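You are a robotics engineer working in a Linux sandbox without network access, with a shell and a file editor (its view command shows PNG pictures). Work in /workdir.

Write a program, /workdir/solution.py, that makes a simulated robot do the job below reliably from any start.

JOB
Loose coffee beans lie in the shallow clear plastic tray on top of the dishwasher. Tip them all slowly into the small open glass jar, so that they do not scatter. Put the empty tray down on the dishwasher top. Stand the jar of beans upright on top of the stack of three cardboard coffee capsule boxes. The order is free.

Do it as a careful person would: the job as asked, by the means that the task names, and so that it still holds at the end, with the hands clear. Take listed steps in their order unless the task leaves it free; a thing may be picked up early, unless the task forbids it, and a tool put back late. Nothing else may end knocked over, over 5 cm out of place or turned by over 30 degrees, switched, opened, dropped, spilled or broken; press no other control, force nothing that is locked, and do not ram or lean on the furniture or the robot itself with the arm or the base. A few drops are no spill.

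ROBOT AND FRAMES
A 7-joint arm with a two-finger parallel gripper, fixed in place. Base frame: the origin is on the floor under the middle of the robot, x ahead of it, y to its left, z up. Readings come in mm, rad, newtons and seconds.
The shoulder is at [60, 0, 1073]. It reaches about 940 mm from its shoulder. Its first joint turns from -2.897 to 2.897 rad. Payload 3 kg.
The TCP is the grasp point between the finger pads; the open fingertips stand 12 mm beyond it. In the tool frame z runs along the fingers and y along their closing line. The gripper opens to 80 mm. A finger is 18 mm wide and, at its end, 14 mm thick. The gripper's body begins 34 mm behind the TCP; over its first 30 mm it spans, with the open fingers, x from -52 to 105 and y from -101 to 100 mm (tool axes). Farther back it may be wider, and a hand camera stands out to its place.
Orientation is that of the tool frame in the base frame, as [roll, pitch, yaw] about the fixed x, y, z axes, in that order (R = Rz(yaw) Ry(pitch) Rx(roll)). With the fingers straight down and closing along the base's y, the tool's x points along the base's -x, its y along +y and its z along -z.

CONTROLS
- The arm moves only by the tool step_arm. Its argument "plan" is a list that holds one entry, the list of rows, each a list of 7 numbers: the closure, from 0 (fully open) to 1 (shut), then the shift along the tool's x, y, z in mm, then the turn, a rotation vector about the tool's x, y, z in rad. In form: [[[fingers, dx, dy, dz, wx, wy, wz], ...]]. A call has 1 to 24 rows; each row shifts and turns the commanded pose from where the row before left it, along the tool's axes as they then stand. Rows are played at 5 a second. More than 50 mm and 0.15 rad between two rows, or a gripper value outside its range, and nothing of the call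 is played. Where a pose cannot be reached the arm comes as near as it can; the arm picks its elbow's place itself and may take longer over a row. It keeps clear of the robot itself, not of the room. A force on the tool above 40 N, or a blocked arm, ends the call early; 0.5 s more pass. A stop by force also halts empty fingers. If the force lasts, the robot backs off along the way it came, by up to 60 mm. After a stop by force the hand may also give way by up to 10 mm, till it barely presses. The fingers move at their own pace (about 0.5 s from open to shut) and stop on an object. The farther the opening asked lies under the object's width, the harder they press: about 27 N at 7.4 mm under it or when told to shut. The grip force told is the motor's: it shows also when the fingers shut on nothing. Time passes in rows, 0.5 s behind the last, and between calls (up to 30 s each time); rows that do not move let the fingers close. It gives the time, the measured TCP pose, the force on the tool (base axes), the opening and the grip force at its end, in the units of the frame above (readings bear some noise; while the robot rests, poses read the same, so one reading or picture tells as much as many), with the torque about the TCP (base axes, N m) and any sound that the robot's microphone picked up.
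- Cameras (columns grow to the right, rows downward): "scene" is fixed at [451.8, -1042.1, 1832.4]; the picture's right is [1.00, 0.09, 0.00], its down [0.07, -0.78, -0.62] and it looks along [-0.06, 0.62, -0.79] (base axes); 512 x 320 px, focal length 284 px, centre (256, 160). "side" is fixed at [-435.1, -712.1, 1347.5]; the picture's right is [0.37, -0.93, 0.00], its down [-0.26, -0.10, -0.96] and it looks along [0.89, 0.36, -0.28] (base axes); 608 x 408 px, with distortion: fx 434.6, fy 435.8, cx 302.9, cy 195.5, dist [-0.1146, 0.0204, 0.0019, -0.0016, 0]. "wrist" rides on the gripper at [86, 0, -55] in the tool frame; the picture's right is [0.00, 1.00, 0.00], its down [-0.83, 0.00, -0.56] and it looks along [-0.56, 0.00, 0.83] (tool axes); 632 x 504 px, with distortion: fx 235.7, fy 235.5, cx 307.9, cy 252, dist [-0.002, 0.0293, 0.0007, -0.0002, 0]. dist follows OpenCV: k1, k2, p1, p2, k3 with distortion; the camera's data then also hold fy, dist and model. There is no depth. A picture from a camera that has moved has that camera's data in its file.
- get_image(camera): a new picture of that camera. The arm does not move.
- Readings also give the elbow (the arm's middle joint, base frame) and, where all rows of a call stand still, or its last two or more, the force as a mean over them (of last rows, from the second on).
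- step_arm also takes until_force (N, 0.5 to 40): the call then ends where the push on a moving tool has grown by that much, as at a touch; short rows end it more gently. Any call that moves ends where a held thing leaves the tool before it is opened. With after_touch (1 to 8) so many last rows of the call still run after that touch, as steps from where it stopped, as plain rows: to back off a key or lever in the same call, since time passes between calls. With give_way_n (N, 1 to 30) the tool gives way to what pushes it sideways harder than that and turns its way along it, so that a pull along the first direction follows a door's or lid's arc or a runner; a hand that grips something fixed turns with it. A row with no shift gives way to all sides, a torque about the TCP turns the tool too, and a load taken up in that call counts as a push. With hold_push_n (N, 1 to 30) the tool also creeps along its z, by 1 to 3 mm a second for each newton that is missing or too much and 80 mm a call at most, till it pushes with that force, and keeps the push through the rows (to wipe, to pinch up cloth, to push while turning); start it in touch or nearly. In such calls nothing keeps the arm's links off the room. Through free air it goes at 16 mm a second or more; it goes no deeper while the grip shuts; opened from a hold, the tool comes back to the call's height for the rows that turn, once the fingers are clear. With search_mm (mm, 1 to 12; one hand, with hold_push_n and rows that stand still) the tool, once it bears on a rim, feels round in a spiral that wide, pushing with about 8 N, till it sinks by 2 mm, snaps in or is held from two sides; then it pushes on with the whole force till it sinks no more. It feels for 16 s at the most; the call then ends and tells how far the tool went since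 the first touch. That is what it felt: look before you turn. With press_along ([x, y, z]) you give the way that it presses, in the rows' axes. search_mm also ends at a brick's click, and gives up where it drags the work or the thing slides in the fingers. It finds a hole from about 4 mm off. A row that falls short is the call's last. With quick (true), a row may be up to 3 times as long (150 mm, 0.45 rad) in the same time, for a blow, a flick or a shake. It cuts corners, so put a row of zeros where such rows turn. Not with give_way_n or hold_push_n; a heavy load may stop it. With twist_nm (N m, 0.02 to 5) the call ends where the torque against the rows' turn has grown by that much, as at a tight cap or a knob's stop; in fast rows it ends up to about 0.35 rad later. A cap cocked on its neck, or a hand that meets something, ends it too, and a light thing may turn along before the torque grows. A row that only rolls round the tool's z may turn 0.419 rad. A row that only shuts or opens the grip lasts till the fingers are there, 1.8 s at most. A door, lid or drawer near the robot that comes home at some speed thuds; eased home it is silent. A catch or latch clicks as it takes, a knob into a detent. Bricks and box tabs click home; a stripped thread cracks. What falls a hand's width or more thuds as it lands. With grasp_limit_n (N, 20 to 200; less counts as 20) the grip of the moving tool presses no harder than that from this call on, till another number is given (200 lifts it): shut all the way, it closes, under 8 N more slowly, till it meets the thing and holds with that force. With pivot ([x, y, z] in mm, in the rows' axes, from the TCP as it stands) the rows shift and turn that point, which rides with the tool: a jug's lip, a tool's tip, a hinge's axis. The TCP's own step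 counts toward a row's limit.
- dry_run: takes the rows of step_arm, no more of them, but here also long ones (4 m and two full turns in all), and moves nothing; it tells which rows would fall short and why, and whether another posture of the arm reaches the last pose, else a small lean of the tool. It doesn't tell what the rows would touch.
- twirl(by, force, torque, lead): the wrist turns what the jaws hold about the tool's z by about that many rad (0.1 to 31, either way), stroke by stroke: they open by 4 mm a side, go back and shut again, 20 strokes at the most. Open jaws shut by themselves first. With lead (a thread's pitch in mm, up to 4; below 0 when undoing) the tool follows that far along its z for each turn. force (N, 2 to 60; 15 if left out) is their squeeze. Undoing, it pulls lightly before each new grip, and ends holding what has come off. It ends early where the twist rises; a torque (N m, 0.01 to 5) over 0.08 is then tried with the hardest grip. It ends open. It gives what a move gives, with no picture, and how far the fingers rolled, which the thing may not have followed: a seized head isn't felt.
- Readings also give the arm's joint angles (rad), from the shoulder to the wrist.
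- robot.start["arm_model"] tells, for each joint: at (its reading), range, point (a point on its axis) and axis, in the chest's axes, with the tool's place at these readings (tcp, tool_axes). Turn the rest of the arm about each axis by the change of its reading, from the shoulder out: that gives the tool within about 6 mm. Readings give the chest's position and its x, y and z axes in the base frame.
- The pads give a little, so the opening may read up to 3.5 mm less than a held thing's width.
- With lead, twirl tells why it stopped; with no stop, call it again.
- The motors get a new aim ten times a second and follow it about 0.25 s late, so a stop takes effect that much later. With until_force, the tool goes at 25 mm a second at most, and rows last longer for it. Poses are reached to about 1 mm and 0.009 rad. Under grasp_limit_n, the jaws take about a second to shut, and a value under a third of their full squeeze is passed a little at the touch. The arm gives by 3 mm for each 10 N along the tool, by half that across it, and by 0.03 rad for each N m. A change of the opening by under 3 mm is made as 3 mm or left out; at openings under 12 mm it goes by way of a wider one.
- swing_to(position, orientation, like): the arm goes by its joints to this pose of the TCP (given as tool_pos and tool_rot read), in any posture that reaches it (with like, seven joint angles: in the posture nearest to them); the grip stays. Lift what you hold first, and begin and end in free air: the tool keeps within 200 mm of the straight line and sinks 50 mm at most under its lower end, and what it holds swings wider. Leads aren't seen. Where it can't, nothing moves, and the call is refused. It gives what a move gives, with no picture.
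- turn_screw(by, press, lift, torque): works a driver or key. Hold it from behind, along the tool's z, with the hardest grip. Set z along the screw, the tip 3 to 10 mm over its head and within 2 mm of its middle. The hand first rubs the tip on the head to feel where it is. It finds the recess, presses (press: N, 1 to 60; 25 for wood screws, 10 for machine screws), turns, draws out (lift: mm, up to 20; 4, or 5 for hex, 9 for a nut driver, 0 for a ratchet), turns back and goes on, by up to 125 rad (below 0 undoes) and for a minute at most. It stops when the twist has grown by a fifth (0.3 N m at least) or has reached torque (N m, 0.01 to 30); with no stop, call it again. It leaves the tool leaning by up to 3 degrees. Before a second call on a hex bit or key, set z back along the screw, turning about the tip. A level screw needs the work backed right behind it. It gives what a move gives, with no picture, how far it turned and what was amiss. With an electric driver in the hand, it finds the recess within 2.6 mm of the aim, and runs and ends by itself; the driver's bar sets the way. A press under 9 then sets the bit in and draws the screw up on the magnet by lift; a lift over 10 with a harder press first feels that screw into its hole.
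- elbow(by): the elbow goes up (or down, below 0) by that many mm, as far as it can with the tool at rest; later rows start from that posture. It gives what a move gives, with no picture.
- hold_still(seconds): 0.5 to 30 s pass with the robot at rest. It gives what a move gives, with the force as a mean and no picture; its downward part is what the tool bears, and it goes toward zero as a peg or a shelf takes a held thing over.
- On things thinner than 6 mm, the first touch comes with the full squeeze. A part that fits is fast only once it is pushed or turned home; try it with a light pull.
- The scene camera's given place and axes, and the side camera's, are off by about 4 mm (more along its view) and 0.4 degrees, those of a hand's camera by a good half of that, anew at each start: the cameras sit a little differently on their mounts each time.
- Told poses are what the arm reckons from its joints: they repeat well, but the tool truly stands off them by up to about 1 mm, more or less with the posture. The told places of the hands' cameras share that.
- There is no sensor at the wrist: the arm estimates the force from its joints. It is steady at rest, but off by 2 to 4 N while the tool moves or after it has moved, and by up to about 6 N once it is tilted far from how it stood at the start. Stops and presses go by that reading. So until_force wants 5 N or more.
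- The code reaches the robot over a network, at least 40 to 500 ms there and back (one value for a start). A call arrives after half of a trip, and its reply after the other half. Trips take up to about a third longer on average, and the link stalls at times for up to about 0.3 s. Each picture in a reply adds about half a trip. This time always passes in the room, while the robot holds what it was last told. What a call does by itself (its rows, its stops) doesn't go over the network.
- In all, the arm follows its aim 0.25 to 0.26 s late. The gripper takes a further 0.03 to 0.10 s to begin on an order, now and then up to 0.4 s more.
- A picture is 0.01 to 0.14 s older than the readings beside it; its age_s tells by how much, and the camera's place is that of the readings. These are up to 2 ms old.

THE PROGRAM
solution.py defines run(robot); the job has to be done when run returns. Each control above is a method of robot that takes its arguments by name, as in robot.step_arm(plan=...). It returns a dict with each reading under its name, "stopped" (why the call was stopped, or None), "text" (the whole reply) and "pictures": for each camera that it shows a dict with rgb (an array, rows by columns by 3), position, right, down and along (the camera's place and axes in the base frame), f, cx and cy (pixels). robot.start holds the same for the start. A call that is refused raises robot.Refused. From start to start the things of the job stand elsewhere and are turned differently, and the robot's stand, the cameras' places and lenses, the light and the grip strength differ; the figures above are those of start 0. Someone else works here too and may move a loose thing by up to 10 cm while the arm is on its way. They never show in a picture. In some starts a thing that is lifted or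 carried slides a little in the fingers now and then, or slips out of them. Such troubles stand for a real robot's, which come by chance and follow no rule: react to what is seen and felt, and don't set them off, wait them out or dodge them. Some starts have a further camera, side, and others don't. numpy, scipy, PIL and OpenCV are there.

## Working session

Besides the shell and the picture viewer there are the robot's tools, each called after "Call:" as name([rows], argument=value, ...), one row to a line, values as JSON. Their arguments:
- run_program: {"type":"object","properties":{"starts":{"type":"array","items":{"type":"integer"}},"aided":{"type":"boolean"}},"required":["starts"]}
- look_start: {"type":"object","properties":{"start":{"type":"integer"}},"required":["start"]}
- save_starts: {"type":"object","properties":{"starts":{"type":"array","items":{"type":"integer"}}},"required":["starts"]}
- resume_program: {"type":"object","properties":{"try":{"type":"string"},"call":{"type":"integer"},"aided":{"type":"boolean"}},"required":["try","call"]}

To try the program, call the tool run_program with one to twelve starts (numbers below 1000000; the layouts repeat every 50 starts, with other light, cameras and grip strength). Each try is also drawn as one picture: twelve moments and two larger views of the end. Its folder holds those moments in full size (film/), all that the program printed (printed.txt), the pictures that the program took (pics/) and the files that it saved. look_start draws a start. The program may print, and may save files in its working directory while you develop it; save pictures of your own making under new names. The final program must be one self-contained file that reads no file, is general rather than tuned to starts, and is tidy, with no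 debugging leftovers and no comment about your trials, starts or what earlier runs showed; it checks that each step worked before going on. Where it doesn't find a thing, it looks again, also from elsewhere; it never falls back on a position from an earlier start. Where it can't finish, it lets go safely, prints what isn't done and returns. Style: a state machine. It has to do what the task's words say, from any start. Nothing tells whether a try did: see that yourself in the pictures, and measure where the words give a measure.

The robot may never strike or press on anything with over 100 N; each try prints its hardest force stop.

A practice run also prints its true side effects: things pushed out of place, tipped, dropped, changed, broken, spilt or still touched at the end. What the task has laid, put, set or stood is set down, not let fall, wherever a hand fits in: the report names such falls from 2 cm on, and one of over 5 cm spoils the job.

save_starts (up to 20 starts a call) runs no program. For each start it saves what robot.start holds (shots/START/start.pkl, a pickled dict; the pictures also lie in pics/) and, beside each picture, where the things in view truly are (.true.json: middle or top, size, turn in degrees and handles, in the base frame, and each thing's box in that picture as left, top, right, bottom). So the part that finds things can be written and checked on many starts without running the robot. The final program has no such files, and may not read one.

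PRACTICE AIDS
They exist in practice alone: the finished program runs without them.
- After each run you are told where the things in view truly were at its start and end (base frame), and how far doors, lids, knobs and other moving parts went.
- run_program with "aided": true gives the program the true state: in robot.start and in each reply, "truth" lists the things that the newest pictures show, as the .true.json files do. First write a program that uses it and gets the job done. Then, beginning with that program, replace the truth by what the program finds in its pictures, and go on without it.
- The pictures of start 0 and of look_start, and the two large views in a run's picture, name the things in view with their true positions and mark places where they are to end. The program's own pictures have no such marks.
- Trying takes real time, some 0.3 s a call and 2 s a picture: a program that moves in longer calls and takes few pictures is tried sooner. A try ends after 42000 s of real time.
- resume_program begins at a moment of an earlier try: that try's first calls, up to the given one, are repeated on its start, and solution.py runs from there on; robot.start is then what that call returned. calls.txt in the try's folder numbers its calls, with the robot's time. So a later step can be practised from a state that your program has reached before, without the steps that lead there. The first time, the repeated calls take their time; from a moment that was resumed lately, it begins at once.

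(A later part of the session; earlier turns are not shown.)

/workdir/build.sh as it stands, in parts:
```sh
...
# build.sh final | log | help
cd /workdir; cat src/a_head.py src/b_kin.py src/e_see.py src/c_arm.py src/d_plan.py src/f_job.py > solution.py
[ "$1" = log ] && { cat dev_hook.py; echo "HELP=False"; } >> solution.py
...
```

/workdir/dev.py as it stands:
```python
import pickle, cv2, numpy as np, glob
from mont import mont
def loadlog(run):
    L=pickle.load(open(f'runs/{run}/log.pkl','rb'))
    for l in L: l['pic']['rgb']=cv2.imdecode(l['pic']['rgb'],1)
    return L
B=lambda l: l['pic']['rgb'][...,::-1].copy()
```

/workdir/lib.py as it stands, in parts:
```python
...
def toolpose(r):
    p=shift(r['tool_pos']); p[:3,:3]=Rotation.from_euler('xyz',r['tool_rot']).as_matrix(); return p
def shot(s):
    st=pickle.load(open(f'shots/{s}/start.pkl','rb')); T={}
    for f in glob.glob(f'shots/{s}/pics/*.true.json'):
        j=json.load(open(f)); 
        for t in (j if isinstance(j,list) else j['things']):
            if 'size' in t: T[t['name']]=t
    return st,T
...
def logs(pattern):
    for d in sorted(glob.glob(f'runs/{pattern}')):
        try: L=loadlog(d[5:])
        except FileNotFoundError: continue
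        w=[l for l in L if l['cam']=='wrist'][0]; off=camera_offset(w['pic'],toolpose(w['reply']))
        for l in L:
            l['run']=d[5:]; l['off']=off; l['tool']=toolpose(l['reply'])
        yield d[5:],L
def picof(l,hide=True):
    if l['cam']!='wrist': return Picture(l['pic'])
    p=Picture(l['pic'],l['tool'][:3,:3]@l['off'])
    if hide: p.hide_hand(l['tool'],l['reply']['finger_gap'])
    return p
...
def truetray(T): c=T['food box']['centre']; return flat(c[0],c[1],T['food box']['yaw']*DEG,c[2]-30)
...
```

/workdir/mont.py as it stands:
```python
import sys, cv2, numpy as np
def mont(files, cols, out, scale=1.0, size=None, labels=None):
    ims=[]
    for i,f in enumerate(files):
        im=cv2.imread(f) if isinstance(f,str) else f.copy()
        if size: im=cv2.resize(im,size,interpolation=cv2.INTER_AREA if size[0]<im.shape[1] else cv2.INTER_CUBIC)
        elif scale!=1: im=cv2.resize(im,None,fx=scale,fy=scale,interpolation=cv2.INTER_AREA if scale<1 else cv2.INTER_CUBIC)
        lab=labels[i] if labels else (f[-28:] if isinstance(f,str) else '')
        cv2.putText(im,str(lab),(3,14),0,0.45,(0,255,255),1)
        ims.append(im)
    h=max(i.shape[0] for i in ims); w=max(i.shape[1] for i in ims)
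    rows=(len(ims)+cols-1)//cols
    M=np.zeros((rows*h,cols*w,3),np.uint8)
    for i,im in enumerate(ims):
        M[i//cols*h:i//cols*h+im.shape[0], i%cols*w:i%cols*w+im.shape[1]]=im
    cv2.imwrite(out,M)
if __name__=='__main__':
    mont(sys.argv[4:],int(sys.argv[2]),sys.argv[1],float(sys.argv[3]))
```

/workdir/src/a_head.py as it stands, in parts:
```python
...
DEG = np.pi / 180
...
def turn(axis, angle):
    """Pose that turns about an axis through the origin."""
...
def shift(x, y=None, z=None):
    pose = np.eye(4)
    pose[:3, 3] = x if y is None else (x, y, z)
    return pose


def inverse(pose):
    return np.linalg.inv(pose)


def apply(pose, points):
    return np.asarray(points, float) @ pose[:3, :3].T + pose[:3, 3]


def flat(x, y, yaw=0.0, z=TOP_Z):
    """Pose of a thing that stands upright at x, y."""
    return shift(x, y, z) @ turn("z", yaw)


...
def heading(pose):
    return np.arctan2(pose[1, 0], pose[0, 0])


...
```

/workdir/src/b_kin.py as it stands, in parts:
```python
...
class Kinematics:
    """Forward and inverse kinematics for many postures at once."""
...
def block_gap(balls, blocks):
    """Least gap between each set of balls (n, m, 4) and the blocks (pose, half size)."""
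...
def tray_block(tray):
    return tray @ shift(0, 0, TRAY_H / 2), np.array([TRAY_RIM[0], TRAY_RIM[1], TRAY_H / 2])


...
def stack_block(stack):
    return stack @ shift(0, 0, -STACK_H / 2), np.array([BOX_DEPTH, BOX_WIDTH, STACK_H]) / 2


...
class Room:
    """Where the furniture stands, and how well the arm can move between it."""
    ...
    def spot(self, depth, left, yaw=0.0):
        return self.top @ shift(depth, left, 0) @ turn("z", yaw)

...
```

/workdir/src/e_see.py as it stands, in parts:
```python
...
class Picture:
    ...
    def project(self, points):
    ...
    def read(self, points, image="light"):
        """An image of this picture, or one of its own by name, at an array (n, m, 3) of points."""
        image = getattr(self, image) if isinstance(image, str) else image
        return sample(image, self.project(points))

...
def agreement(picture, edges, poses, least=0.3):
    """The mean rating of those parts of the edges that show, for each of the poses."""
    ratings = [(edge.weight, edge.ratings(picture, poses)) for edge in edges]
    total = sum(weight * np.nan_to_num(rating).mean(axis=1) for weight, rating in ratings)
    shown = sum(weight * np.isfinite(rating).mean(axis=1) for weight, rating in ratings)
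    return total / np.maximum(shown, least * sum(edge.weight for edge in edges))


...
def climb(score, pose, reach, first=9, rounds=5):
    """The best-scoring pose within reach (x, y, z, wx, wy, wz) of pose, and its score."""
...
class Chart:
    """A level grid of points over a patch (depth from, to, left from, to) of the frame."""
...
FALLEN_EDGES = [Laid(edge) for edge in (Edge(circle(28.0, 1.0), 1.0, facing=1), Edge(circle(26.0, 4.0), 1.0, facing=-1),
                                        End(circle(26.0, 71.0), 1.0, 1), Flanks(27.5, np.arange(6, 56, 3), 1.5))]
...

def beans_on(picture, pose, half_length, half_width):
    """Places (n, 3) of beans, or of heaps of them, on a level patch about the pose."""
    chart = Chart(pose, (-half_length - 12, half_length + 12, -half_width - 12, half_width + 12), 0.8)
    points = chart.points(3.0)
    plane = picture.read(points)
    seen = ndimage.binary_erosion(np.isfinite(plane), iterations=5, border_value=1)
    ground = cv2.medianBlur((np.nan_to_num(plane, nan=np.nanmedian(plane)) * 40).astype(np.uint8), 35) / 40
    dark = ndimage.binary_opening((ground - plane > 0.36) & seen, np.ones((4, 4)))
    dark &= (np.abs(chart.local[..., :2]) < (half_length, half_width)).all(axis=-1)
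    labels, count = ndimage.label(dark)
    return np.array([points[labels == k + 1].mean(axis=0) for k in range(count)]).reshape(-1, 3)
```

View /workdir/v/b.png

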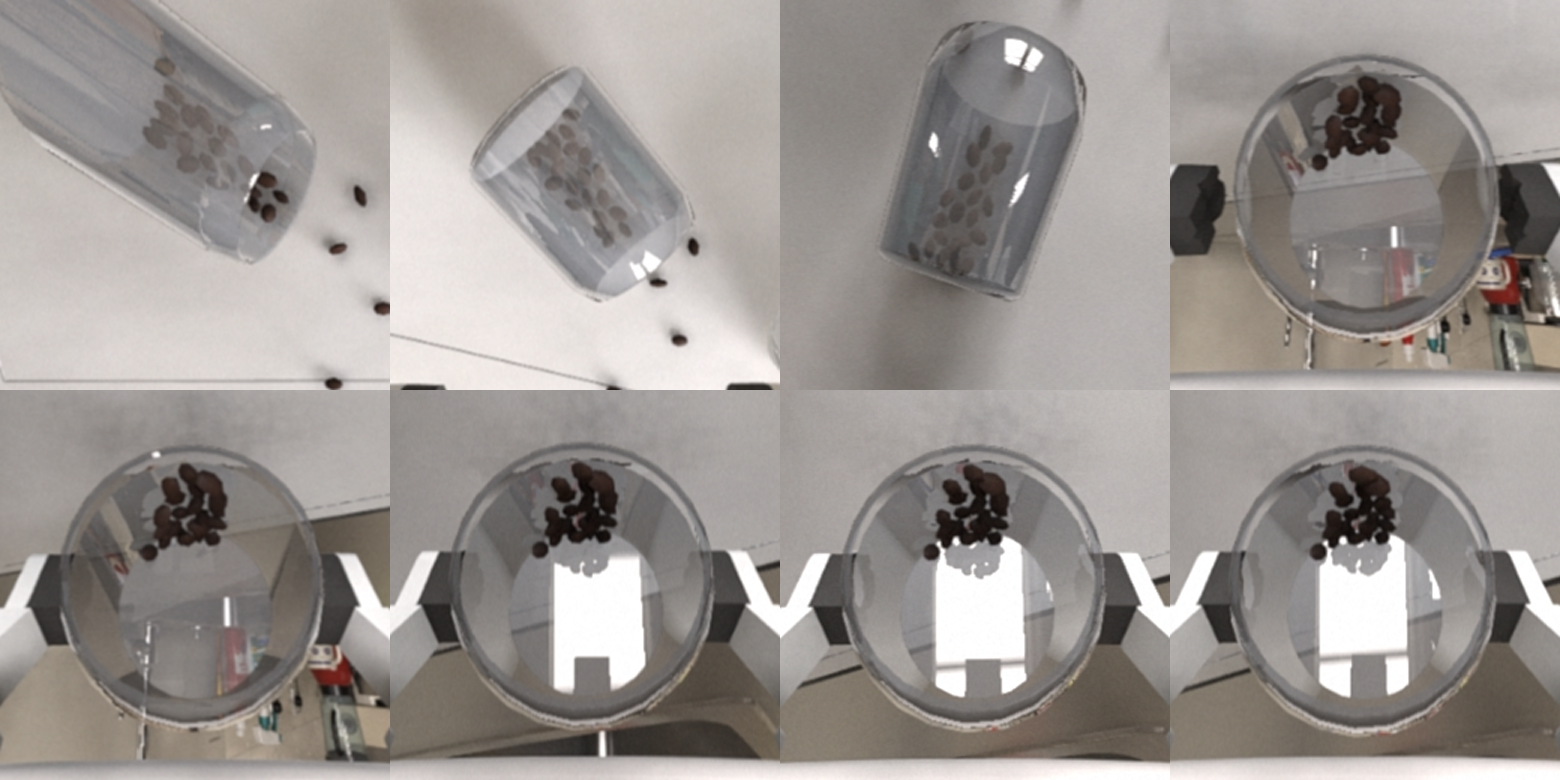

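```bash
cd /workdir && cat > t_end.py <<'E'
from lib import *
import warnings; warnings.simplefilter('ignore')
def data(run,off):
    out=[]; last=None
    for l in loadlog(run):
        t=l['truth'].get('yoghurt jar') if l['truth'] else None
        if l['cam']!='wrist' or not t or t['tilt']<80 or l['load'] or 'fallen jar' not in (l['places'] or {}): continue
        l['tool']=toolpose(l['reply']); l['off']=off; p=picof(l); P=l['places']['fallen jar']
        yaw=heading(P)
        if np.cos(yaw-YAW[run]*DEG)<0: yaw+=np.pi
        out.append((l['call'],l['name'],p,flat(*t['centre'][:2],yaw)))
    return out
YAW={'022_start62':-120}
D=data('022_start62',np.array([1.6,-.7,0]))
def profile(p,P):
    """half width of the dark silhouette along the axis"""
    xs=np.arange(-44,45,2.); ys=np.arange(20,38,.5); w=[]
    for s in(1,-1):
        pts=apply(P,np.stack(np.broadcast_arrays(xs[:,None],s*ys[None],30.),-1)); v=p.read(pts); d=np.nanmedian(v[:,-6:],1)[:,None]-v
        w.append(np.clip(d/np.nanmedian(d[14:30,:8]),0,1).sum(1)*.5+20)
    return np.mean(w,0)
if __name__=='__main__':
  for n,name,p,P in D:
    sc=lambda poses:agreement(p,FALLEN_EDGES,poses)
    a,b=[climb(sc,P@turn('z',f),(8,8,0,0,0,10*DEG),7,3) for f in(0,np.pi)]
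    eye=apply(inverse(P),p.pose[:3,3])
    print(n,name[-12:],np.round(eye),'%.2f %+.2f'%(a[1],a[1]-b[1]),''.join('%2d'%(x-20) if np.isfinite(x) else ' .' for x in np.round(profile(p,a[0]))[::2]) if abs(eye[0])<40 else '')
E
python3 t_end.py
```

```text
60 len_jar/view [ 90.   2. 176.] 0.74 -0.07 
62 len_jar/view [ 34.   2. 175.] 0.79 +0.07  4 7 8 8 8 9 9 9 9 9 9 9 8 8 7 7 7 7 6 5 2 0 0
64 len_jar/view [ -1.   0. 176.] 0.89 +0.11  3 4 8 6 9 9 9 9 8 8 8 8 8 8 8 8 8 8 7 5 3 2 1
68 len_jar/view [-33.   2. 176.] 0.95 +0.13  3 3 4 8 9 9 9 910 9 9 9 9 8 8 8 8 9 8 7 5 4 4
70 len_jar/view [-89.   1. 176.] 0.74 -0.04 
72 _jar/pick_up [ 62.   2. 183.] 0.77 +0.11 
74 _jar/pick_up [ 62.   2. 185.] 0.74 +0.10 
77 _jar/pick_up [ 61.   1. 120.] 0.66 +0.01 
95 _jar/pick_up [109.   1. 112.] 0.57 -0.14 
97 _jar/pick_up [110.  -4. 112.] 0.68 -0.02 
100 _jar/pick_up [110.   2.  48.] 0.59 -0.04 
145 len_jar/view [-87.  -1. 175.] 0.71 -0.03 
147 len_jar/view [-34.  -2. 177.] 0.93 +0.12  3 3 3 7101010101010 9 9 9 9 9 9 9 9 9 7 5 5 4
149 len_jar/view [  2.  -0. 175.] 0.84 +0.06  3 4 6 5 8 8 8 8 8 9 910 9 9 9 9 9 9 8 6 4 2 0
152 len_jar/view [ 34.  -1. 175.] 0.84 +0.14  5 7 7 8 8 9 9 9 9 9 9 9 8 9 8 9 9 8 7 6 1 0 0
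154 len_jar/view [ 89.   0. 176.] 0.78 -0.00 
158 _jar/pick_up [ 87.  -0. 153.] 0.87 +0.03 
160 _jar/pick_up [ 87.  -0. 153.] 0.84 +0.03 
163 _jar/pick_up [88. -1. 88.] 0.58 -0.05 
177 _jar/pick_up [110.   2. 112.] 0.70 -0.01 
179 _jar/pick_up [109.  -3. 113.] 0.58 -0.11 
182 _jar/pick_up [110.   1.  47.] 0.59 -0.12 
234 len_jar/view [ 90.   2. 175.] 0.79 -0.10 
236 len_jar/view [ 34.   3. 175.] 0.88 +0.16  5 7 8 8 9 9 9 9 9 9 9 8 8 8 8 8 9 8 7 6 1 0 0
238 len_jar/view [ -0.   3. 176.] 0.95 +0.16  2 4 6 5 9 9 8 8 8 8 9 9 9 9 9 8 8 9 8 6 5 2 1
241 len_jar/view [-34.  -0. 176.] 0.89 +0.09  2 3 3 4 9 9 9101010 9 9 9 9 9 8 9 9 9 8 5 6 6
243 len_jar/view [-89.   1. 175.] 0.77 +0.08 
245 _jar/pick_up [ 59.  -1. 185.] 0.77 +0.08 
247 _jar/pick_up [ 61.   2. 185.] 0.77 +0.09 
250 _jar/pick_up [ 61.   1. 120.] 0.61 -0.07 
264 _jar/pick_up [110.   0. 112.] 0.71 -0.00 
266 _jar/pick_up [111.  -2. 112.] 0.69 +0.06 
269 _jar/pick_up [111.   2.  47.] 0.56 -0.18 
```

```bash
cd /workdir && python3 - <<'E'
def sub(f,a,b,n=1):
    s=open(f).read(); assert s.count(a)==n,(f,a,s.count(a)); open(f,'w').write(s.replace(a,b))
f='src/e_see.py'; s=open(f).read()
a=s.index("def beans_on(")
s=s[:a]+'''def beans_on(picture, pose, half_length, half_width, sizes=(0, np.inf)):
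    """Places (n, 3) of beans, or of heaps of them, on a level patch about the pose. sizes limits their area."""
    chart = Chart(pose, (-half_length - 12, half_length + 12, -half_width - 12, half_width + 12), 0.8)
    points = chart.points(3.0)
    plane = picture.read(points)
    seen = ndimage.binary_erosion(np.isfinite(plane), iterations=5, border_value=1)
    ground = cv2.medianBlur((np.nan_to_num(plane, nan=np.nanmedian(plane)) * 40).astype(np.uint8), 35) / 40
    dark = ndimage.binary_opening((ground - plane > 0.36) & seen, np.ones((4, 4)))
    dark &= (np.abs(chart.local[..., :2]) < (half_length, half_width)).all(axis=-1)
    _, _, stats, centres = cv2.connectedComponentsWithStats(dark.astype(np.uint8))
    area = stats[1:, cv2.CC_STAT_AREA] * chart.cell ** 2
    columns, rows = np.round(centres[1:][(sizes[0] < area) & (area < sizes[1])]).astype(int).T
    return points[rows, columns]


def stray_beans(pictures, room, things):
    """Places of beans that show in two of the pictures, on the open top or on the counter beside it."""
    sightings = [beans_on(picture, room.spot(230, 70), 227, 365, (18, 400)) for picture in pictures]
    beans = []
    for bean in np.concatenate(sightings):
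        seen = sum((np.linalg.norm(others - bean, axis=1) < 4).any() for others in sightings)
        free = block_gap(np.array([[[*bean, 0]]]), [*room.appliances, stack_block(room.stack), *things])[0] > 3
        if seen > 1 and free and all(np.linalg.norm(bean - other) > 5 for other in beans):
            beans.append(bean)
    return beans
'''
open(f,'w').write(s)
E
cat > t_stray.py <<'E'
from lib import *
import sys,warnings; warnings.simplefilter('ignore')
st,_=shot(12); kin=Kinematics(st); ims=[]
def test(run,L):
    V=[l for l in L if l['cam']=='wrist' and l['name'].endswith('view') and l['top'] is not None and l['truth'] and l['reply']['tool_pos'][2]<1200 and l['reply']['tool_pos'][2]>990]
    groups={}
    for l in V:
        T=l['truth']; groups.setdefault((tuple(T['food box']['centre']),tuple(T['yoghurt jar']['centre'])),[]).append(l)
    for key,G in groups.items():
        if len(G)<2: continue
        G=G[:4]; T=G[0]['truth']; room=Room(kin,G[0]['top']); j=T['yoghurt jar']['centre']
        things=[tray_block(truetray(T)),(flat(j[0],j[1])@shift(0,0,35),np.array([33,33,40]))]
        P=[picof(l) for l in G]; t=time.time(); B_=stray_beans(P,room,things)
        if B_: print(run,G[0]['call'],len(G),np.round(apply(inverse(room.top),B_)[:,:2]).astype(int).tolist(),'%.1fs'%(time.time()-t))
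        for b in B_:
            for p,l in zip(P,G):
                u,v=p.project(b[None])[0]
                if np.isfinite(p.read(b[None,None])[0,0]): ims.append(cv2.resize(cv2.getRectSubPix(np.ascontiguousarray(l['pic']['rgb'][...,::-1]),(50,50),(float(u),float(v))),(130,130))); break
n=0
for pat in sys.argv[1:]:
    if pat.startswith('R'):
        L=loadlog(pat[1:])
        for l in L: l['tool']=toolpose(l['reply']); l['off']=np.array([1.6,-.7,0])
        test(pat,L)
    else:
        for run,L in logs(pat): test(run,L); n+=1
print(n,'runs')
ims=ims[:48]; ims+=[np.zeros((130,130,3),np.uint8)]*(-len(ims)%12)
if ims: cv2.imwrite('v/b.png',np.vstack([np.hstack(ims[k:k+12]) for k in range(0,len(ims),12)]))
E
python3 t_stray.py '01[2347]*' R018_start62 R019_start62 R022_start62 | cut -c1-200
```

```text
012_start58 9 4 [[11, 303]] 0.8s
012_start58 35 4 [[11, 299]] 0.7s
013_start62 18 4 [[18, 303]] 0.7s
014_start62 7 4 [[14, 304]] 0.7s
014_start67 19 4 [[83, 304]] 0.7s
014_start69 7 4 [[9, 377]] 0.8s
014_start70 18 4 [[14, 336]] 0.8s
017_start62 11 4 [[357, -289]] 0.8s
017_start67 7 4 [[13, 307]] 0.8s
R022_start62 24 4 [[32, 119], [69, 93], [97, 114], [118, 103]] 0.7s
R022_start62 115 4 [[30, 117], [68, 91], [95, 111], [117, 100]] 0.7s
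R022_start62 197 4 [[30, 117], [68, 91], [95, 111], [117, 100]] 0.7s
24 runs
```

View /workdir/v/b.png

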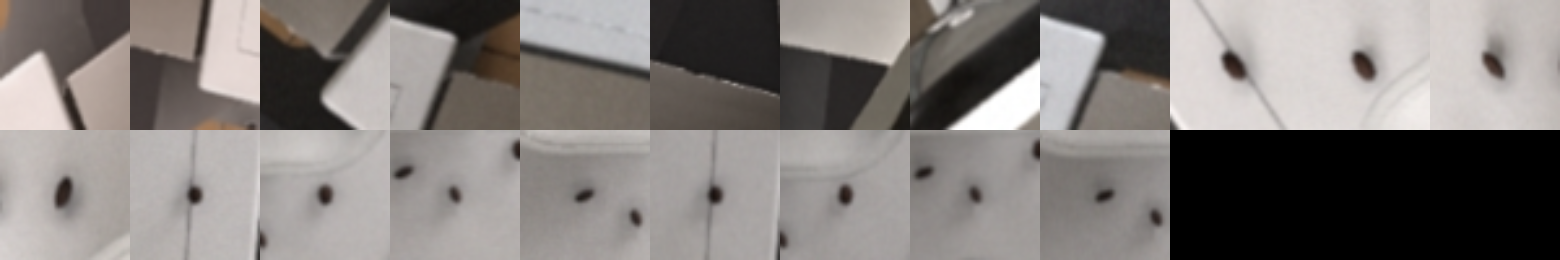

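```bash
cd /workdir && cat build.sh && wc -l src/*.py && cat src/a_head.py src/b_kin.py
```

```text
#!/bin/bash
# build.sh final | log | help
cd /workdir; cat src/a_head.py src/b_kin.py src/e_see.py src/c_arm.py src/d_plan.py src/f_job.py > solution.py
[ "$1" = log ] && { cat dev_hook.py; echo "HELP=False"; } >> solution.py
[ "$1" = help ] && { cat dev_hook.py; echo "HELP=True"; } >> solution.py
[ -n "$2" ] && echo "$2" >> solution.py
python3 -c "import solution" && wc -l solution.py
  117 src/a_head.py
  181 src/b_kin.py
   82 src/c_arm.py
  207 src/d_plan.py
  422 src/e_see.py
  434 src/f_job.py
 1443 total
"""Tip the coffee beans from the tray into the jar, put the tray down, stand the jar on the box stack.

Lengths are in mm and angles in rad, in the base frame unless a name says otherwise.
A pose is a 4 x 4 matrix. The job itself is the state machine in class Job.
"""
from dataclasses import dataclass

import cv2
import numpy as np
from scipy import ndimage, optimize
from scipy.spatial.transform import Rotation

DEG = np.pi / 180
UP = np.array([0.0, 0.0, 1.0])

# The things of the job.
TOP_Z = 850.0                       # height of the dishwasher top
TOP_WIDTH = 600.0
SINK_EDGE = 440.0                   # the counter goes on level this far to the left of the top's middle
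TRAY_H = 61.0
TRAY_RIM = (80.0, 44.5, 24.0)       # half length, half width, corner radius
TRAY_FLOOR = (68.0, 33.0, 14.0)
TRAY_TAPER = 7 * DEG
JAR_H, JAR_R, JAR_MOUTH_R = 70.0, 30.0, 26.0
BOX_DEPTH, BOX_WIDTH, STACK_H = 125.0, 94.0, 267.0

EYE = np.array([86.0, 0.0, -55.0])  # the hand camera's place in the tool frame


# ---------------------------------------------------------------- geometry

def turn(axis, angle):
    """Pose that turns about an axis through the origin."""
    if isinstance(axis, str):
        axis = np.eye(3)["xyz".index(axis)]
    pose = np.eye(4)
    pose[:3, :3] = cv2.Rodrigues(np.asarray(axis, float) * angle)[0]
    return pose


def shift(x, y=None, z=None):
    pose = np.eye(4)
    pose[:3, 3] = x if y is None else (x, y, z)
    return pose


def inverse(pose):
    return np.linalg.inv(pose)


def apply(pose, points):
    return np.asarray(points, float) @ pose[:3, :3].T + pose[:3, 3]


def flat(x, y, yaw=0.0, z=TOP_Z):
    """Pose of a thing that stands upright at x, y."""
    return shift(x, y, z) @ turn("z", yaw)


# A fallen jar's frame lies on the top under its middle, with x toward its mouth. This is the jar in that frame.
LYING = shift(-JAR_H / 2, 0, JAR_R) @ turn("y", 90 * DEG)


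def heading(pose):
    return np.arctan2(pose[1, 0], pose[0, 0])


def wrap(angle):
    return (angle + np.pi) % (2 * np.pi) - np.pi


def hand(yaw, pitch=0.0, roll=0.0):
    """Tool turn with the camera side toward yaw and the fingers leaning that way by pitch."""
    return turn("z", yaw) @ turn("x", roll) @ turn("y", -pitch) @ np.diag([1.0, -1.0, -1.0, 1.0])


def rotvec(pose):
    return Rotation.from_matrix(pose[..., :3, :3]).as_rotvec()


def apart(a, b):
    """Distance and angle between two poses."""
    return np.linalg.norm(a[:3, 3] - b[:3, 3]), np.linalg.norm(rotvec(inverse(a) @ b))


def between(a, b, step, swing):
    """Poses on the straight way from a (left out) to b, at most step mm and swing rad apart."""
    w = rotvec(inverse(a) @ b)
    d = b[:3, 3] - a[:3, 3]
    n = max(1, int(np.ceil(max(np.linalg.norm(d) / step, np.linalg.norm(w) / swing))))
    return [shift(d * k / n) @ a @ turn(w, k / n) for k in range(1, n + 1)]


def outline(shape, z, spacing=4.0):
    """Points and outward normals of a rounded rectangle (half length, half width, radius)."""
    a, b, r = shape
    points, normals = [], []
    for quarter, (sx, sy) in enumerate(((1, 1), (-1, 1), (-1, -1), (1, -1))):
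        centre = np.array([sx * (a - r), sy * (b - r)])
        n = max(2, int(round(r * np.pi / 2 / spacing)))
        for t in (quarter + (np.arange(n) + 0.5) / n) * np.pi / 2:
            normals.append([np.cos(t), np.sin(t)])
            points.append(centre + r * np.array(normals[-1]))
        t = (quarter + 1) * np.pi / 2
        out, along = np.array([np.cos(t), np.sin(t)]), np.array([-np.sin(t), np.cos(t)])
        length = 2 * ((a if quarter % 2 == 0 else b) - r)
        n = int(round(length / spacing))
        for k in range(n):
            normals.append(out)
            points.append(centre + r * out + along * length * (k + 0.5) / n)
    n = len(points)
    return np.c_[points, np.full(n, z)], np.c_[normals, np.zeros(n)]


def circle(radius, z, spacing=3.0):
    return outline((radius, radius, radius), z, spacing)


# ---------------------------------------------------------------- the arm's model and the room

class Kinematics:
    """Forward and inverse kinematics for many postures at once."""

    def __init__(self, start):
        model = start["arm_model"]
        chest = shift(start["chest position"])
        chest[:3, :3] = np.array(start["chest axes"]).T
        self.at = np.array(model["at"])
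        self.low, self.high = np.array(model["range"]).T
        self.points = apply(chest, model["point"])
        self.axes = np.array(model["axis"]) @ chest[:3, :3].T
        self.axes /= np.linalg.norm(self.axes, axis=1, keepdims=True)
        self.tcp = apply(chest, model["tcp"])
        self.tool = Rotation.from_matrix(chest[:3, :3] @ np.array(model["tool_axes"]).T).as_matrix()
        self.cross = np.array([np.cross(np.eye(3), axis) for axis in self.axes])
        self.shoulder = self.points[0]

    def forward(self, q):
        """Tool poses, joint places and joint axes of the postures q."""
        n = len(q)
        rot, move = np.tile(np.eye(3), (n, 1, 1)), np.zeros((n, 3))
        places, axes = np.empty((n, 7, 3)), np.empty((n, 7, 3))
        for j, k in enumerate(self.cross):
            places[:, j], axes[:, j] = rot @ self.points[j] + move, rot @ self.axes[j]
            angle = (q[:, j] - self.at[j])[:, None, None]
            rot = rot @ (np.eye(3) + np.sin(angle) * k + (1 - np.cos(angle)) * (k @ k))
            move = places[:, j] - rot @ self.points[j]
        poses = np.tile(np.eye(4), (n, 1, 1))
        poses[:, :3, :3], poses[:, :3, 3] = rot @ self.tool, rot @ self.tcp + move
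        return poses, places, axes

    def solve(self, goals, q, rounds, relax=True):
        """Postures near q that reach the goals; also how far each misses, and its joint places.

        With relax, the elbow moves upright and the joints away from their stops.
        """
        middle, half = (self.low + self.high) / 2, (self.high - self.low) / 2
        scale = 300.0
        for k in range(rounds + 1):
            poses, places, axes = self.forward(q)
            spin = goals[:, :3, :3] @ poses[:, :3, :3].transpose(0, 2, 1)
            error = np.c_[(goals[:, :3, 3] - poses[:, :3, 3]) / scale, rotvec(spin)]
            miss = np.linalg.norm(error, axis=1)
            if k == rounds:
                return q, miss * scale, places
            error *= np.minimum(1, 0.5 / (miss + 1e-9))[:, None]
            lever = np.cross(axes, poses[:, None, :3, 3] - places) / scale
            jac_t = np.concatenate([lever, axes], axis=2)
            jac = jac_t.transpose(0, 2, 1)
            ease = -0.4 * ((q - middle) / half) ** 7
            ease[:, 2] -= 0.1 * q[:, 2]
            if k == rounds - 1 or not relax:
                ease[:] = 0
            rest = error[..., None] - jac @ ease[..., None]
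            q = q + ease + (jac_t @ np.linalg.solve(jac @ jac_t + 1e-3 * np.eye(6), rest))[..., 0]
            q = np.clip(q, self.low, self.high)

    def seed(self, goals):
        """An elbow-up posture that faces each goal, to start solving from."""
        wrist = goals[:, :3, 3] - 150 * goals[:, :3, 2] - self.shoulder
        q = np.tile([0.0, 0.0, 0.0, 1.9, 0.0, 1.2, 0.0], (len(goals), 1))
        q[:, 0] = np.arctan2(wrist[:, 1], wrist[:, 0])
        spin = self.forward(q)[0][:, :3, :3].transpose(0, 2, 1) @ goals[:, :3, :3]
        roll = np.arctan2(spin[:, 1, 0] - spin[:, 0, 1], spin[:, 0, 0] + spin[:, 1, 1])
        middle = (self.low[6] + self.high[6]) / 2
        q[:, 6] = middle + wrap(roll - middle)
        return np.clip(q, self.low, self.high)

    def slack(self, q):
        """How far (rad) each posture is from a joint's stop or from a stretched elbow."""
        return np.minimum(np.minimum(q - self.low, self.high - q).min(axis=1), q[:, 3] - 0.55)


# Balls (x, y, z, radius) that cover the hand, its camera and the flange, in the tool frame.
HAND_BALLS = np.array(
    [[0, y, z, 30] for y in (-76, -38, 0, 38, 76) for z in (-62, -82)]
    + [[-30, y, -62, 25] for y in (-72, 72)]
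    + [[90, 0, -62, 26], [60, 0, -92, 22], [0, 0, -130, 48], [0, 0, -180, 52], [0, 0, -235, 52]], float)
OPEN_HAND_BALLS = np.r_[HAND_BALLS, [[0, y, z, 15] for y in (-50, 50) for z in (0, -25)]]
TRAY_BALLS = np.array([[x, y, z, 20] for x in (-62, -21, 21, 62) for y in (-27, 27) for z in (18, 45)], float)
JAR_BALLS = np.array([[0, 0, 25, 32], [0, 0, 45, 32]], float)
FALLEN_BALLS = np.c_[apply(LYING, JAR_BALLS[:, :3]), JAR_BALLS[:, 3]]

# Blocks (depth from, to, left from, to, height from, to) in the frame of the dishwasher top,
# whose origin is the middle of its front edge.
FURNITURE = np.array([
    [0, 640, -300, 1500, -900, 0],        # dishwasher and sink counter
    [280, 580, -70, 62, 0, 258],          # coffee machine
    [238, 290, -52, 64, 0, 35],           # its drip tray
    [255, 290, -35, 45, 215, 262],        # its lever
    [275, 455, -285, -105, 0, 270],       # kettle
    [262, 345, -150, -70, 0, 250],        # its handle
    [603, 700, -1500, 1500, -900, 1500],  # wall with its picture and sockets
    [350, 600, 720, 810, 0, 300],         # tap
], float)
STACK_SPOT = np.array([523.0, 223.0, STACK_H])


def block_gap(balls, blocks):
    """Least gap between each set of balls (n, m, 4) and the blocks (pose, half size)."""
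    gap = np.full(len(balls), np.inf)
    for pose, half in blocks:
        out = np.abs(apply(inverse(pose), balls[..., :3])) - half
        reach = np.linalg.norm(np.maximum(out, 0), axis=-1) + np.minimum(out.max(axis=-1), 0)
        gap = np.minimum(gap, (reach - balls[..., 3]).min(axis=1))
    return gap


def tray_block(tray):
    return tray @ shift(0, 0, TRAY_H / 2), np.array([TRAY_RIM[0], TRAY_RIM[1], TRAY_H / 2])


def jar_block(jar):
    return jar @ shift(0, 0, JAR_H / 2), np.array([JAR_R - 2, JAR_R - 2, JAR_H / 2])


def fallen_block(fallen):
    return jar_block(fallen @ LYING)


def stack_block(stack):
    return stack @ shift(0, 0, -STACK_H / 2), np.array([BOX_DEPTH, BOX_WIDTH, STACK_H]) / 2


def carried(poses, balls):
    """Balls that ride with each of the poses, in the base frame."""
    centres = balls[:, :3] @ poses[:, :3, :3].transpose(0, 2, 1) + poses[:, None, :3, 3]
    return np.concatenate([centres, np.tile(balls[:, 3:], (len(poses), 1, 1))], axis=2)


class Room:
    """Where the furniture stands, and how well the arm can move between it."""

    def __init__(self, kinematics, top):
        self.kin = kinematics
        self.top = top
        self.stack = top @ shift(STACK_SPOT)
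        low, high = FURNITURE[:, 0::2], FURNITURE[:, 1::2]
        self.counter, *self.appliances = [(top @ shift((a + b) / 2), (b - a) / 2) for a, b in zip(low, high)]

    def spot(self, depth, left, yaw=0.0):
        return self.top @ shift(depth, left, 0) @ turn("z", yaw)

    def inside(self, pose, left=TOP_WIDTH / 2):
        """How far the pose lies within the front and right edges of the dishwasher top, and the given left edge."""
        depth, side, _ = apply(inverse(self.top), pose[:3, 3])
        return min(depth, TOP_WIDTH / 2 + side, left - side)

    def ease(self, paths, q=None, things=(), balls=HAND_BALLS, joints=True):
        """Follow tool paths (n, m, 4, 4) from the posture q, or from a fresh one.

        Gives each path's least margin (0: at a limit or in touch, 1: ample) and its postures.
        With joints, their stops count too, and so does a straight wrist, where they run wild.
        """
        paths = np.asarray(paths)
        blocks = [self.counter, *self.appliances, stack_block(self.stack), *things]
        q = self.kin.seed(paths[:, 0]) if q is None else np.broadcast_to(q, (len(paths), 7))
        share = np.linspace(0, 1, 6)[None, :, None]
        margins, postures = [], []
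        for k, poses in enumerate(paths.transpose(1, 0, 2, 3)):
            q, miss, places = self.kin.solve(poses, q, 6 if k else 25)
            forearm = places[:, None, 3] * (1 - share) + places[:, None, 4] * share
            forearm = np.concatenate([forearm, np.full((len(q), 6, 1), 68.0)], axis=2)
            hand_balls = carried(poses, balls)
            gap = block_gap(np.concatenate([hand_balls, forearm], axis=1), blocks)
            own = np.linalg.norm(hand_balls[..., :2] - self.kin.shoulder[:2], axis=2) - hand_balls[..., 3]
            margins += [gap / 25, (own.min(axis=1) - 120) / 40, 3 - miss]
            if joints:
                margins += [self.kin.slack(q) / 0.25, 0.55 + 1.8 * q[:, 5]]
            postures.append(q)
        return np.min(margins, axis=0), np.stack(postures, axis=1)

    def load_ease(self, paths, balls, things=()):
        """Least margin of a carried thing along its own paths (n, m, 4, 4)."""
        paths = np.asarray(paths)
        gap = block_gap(carried(paths.reshape(-1, 4, 4), balls), [*self.appliances, *things])
        return gap.reshape(len(paths), -1).min(axis=1) / 15
```

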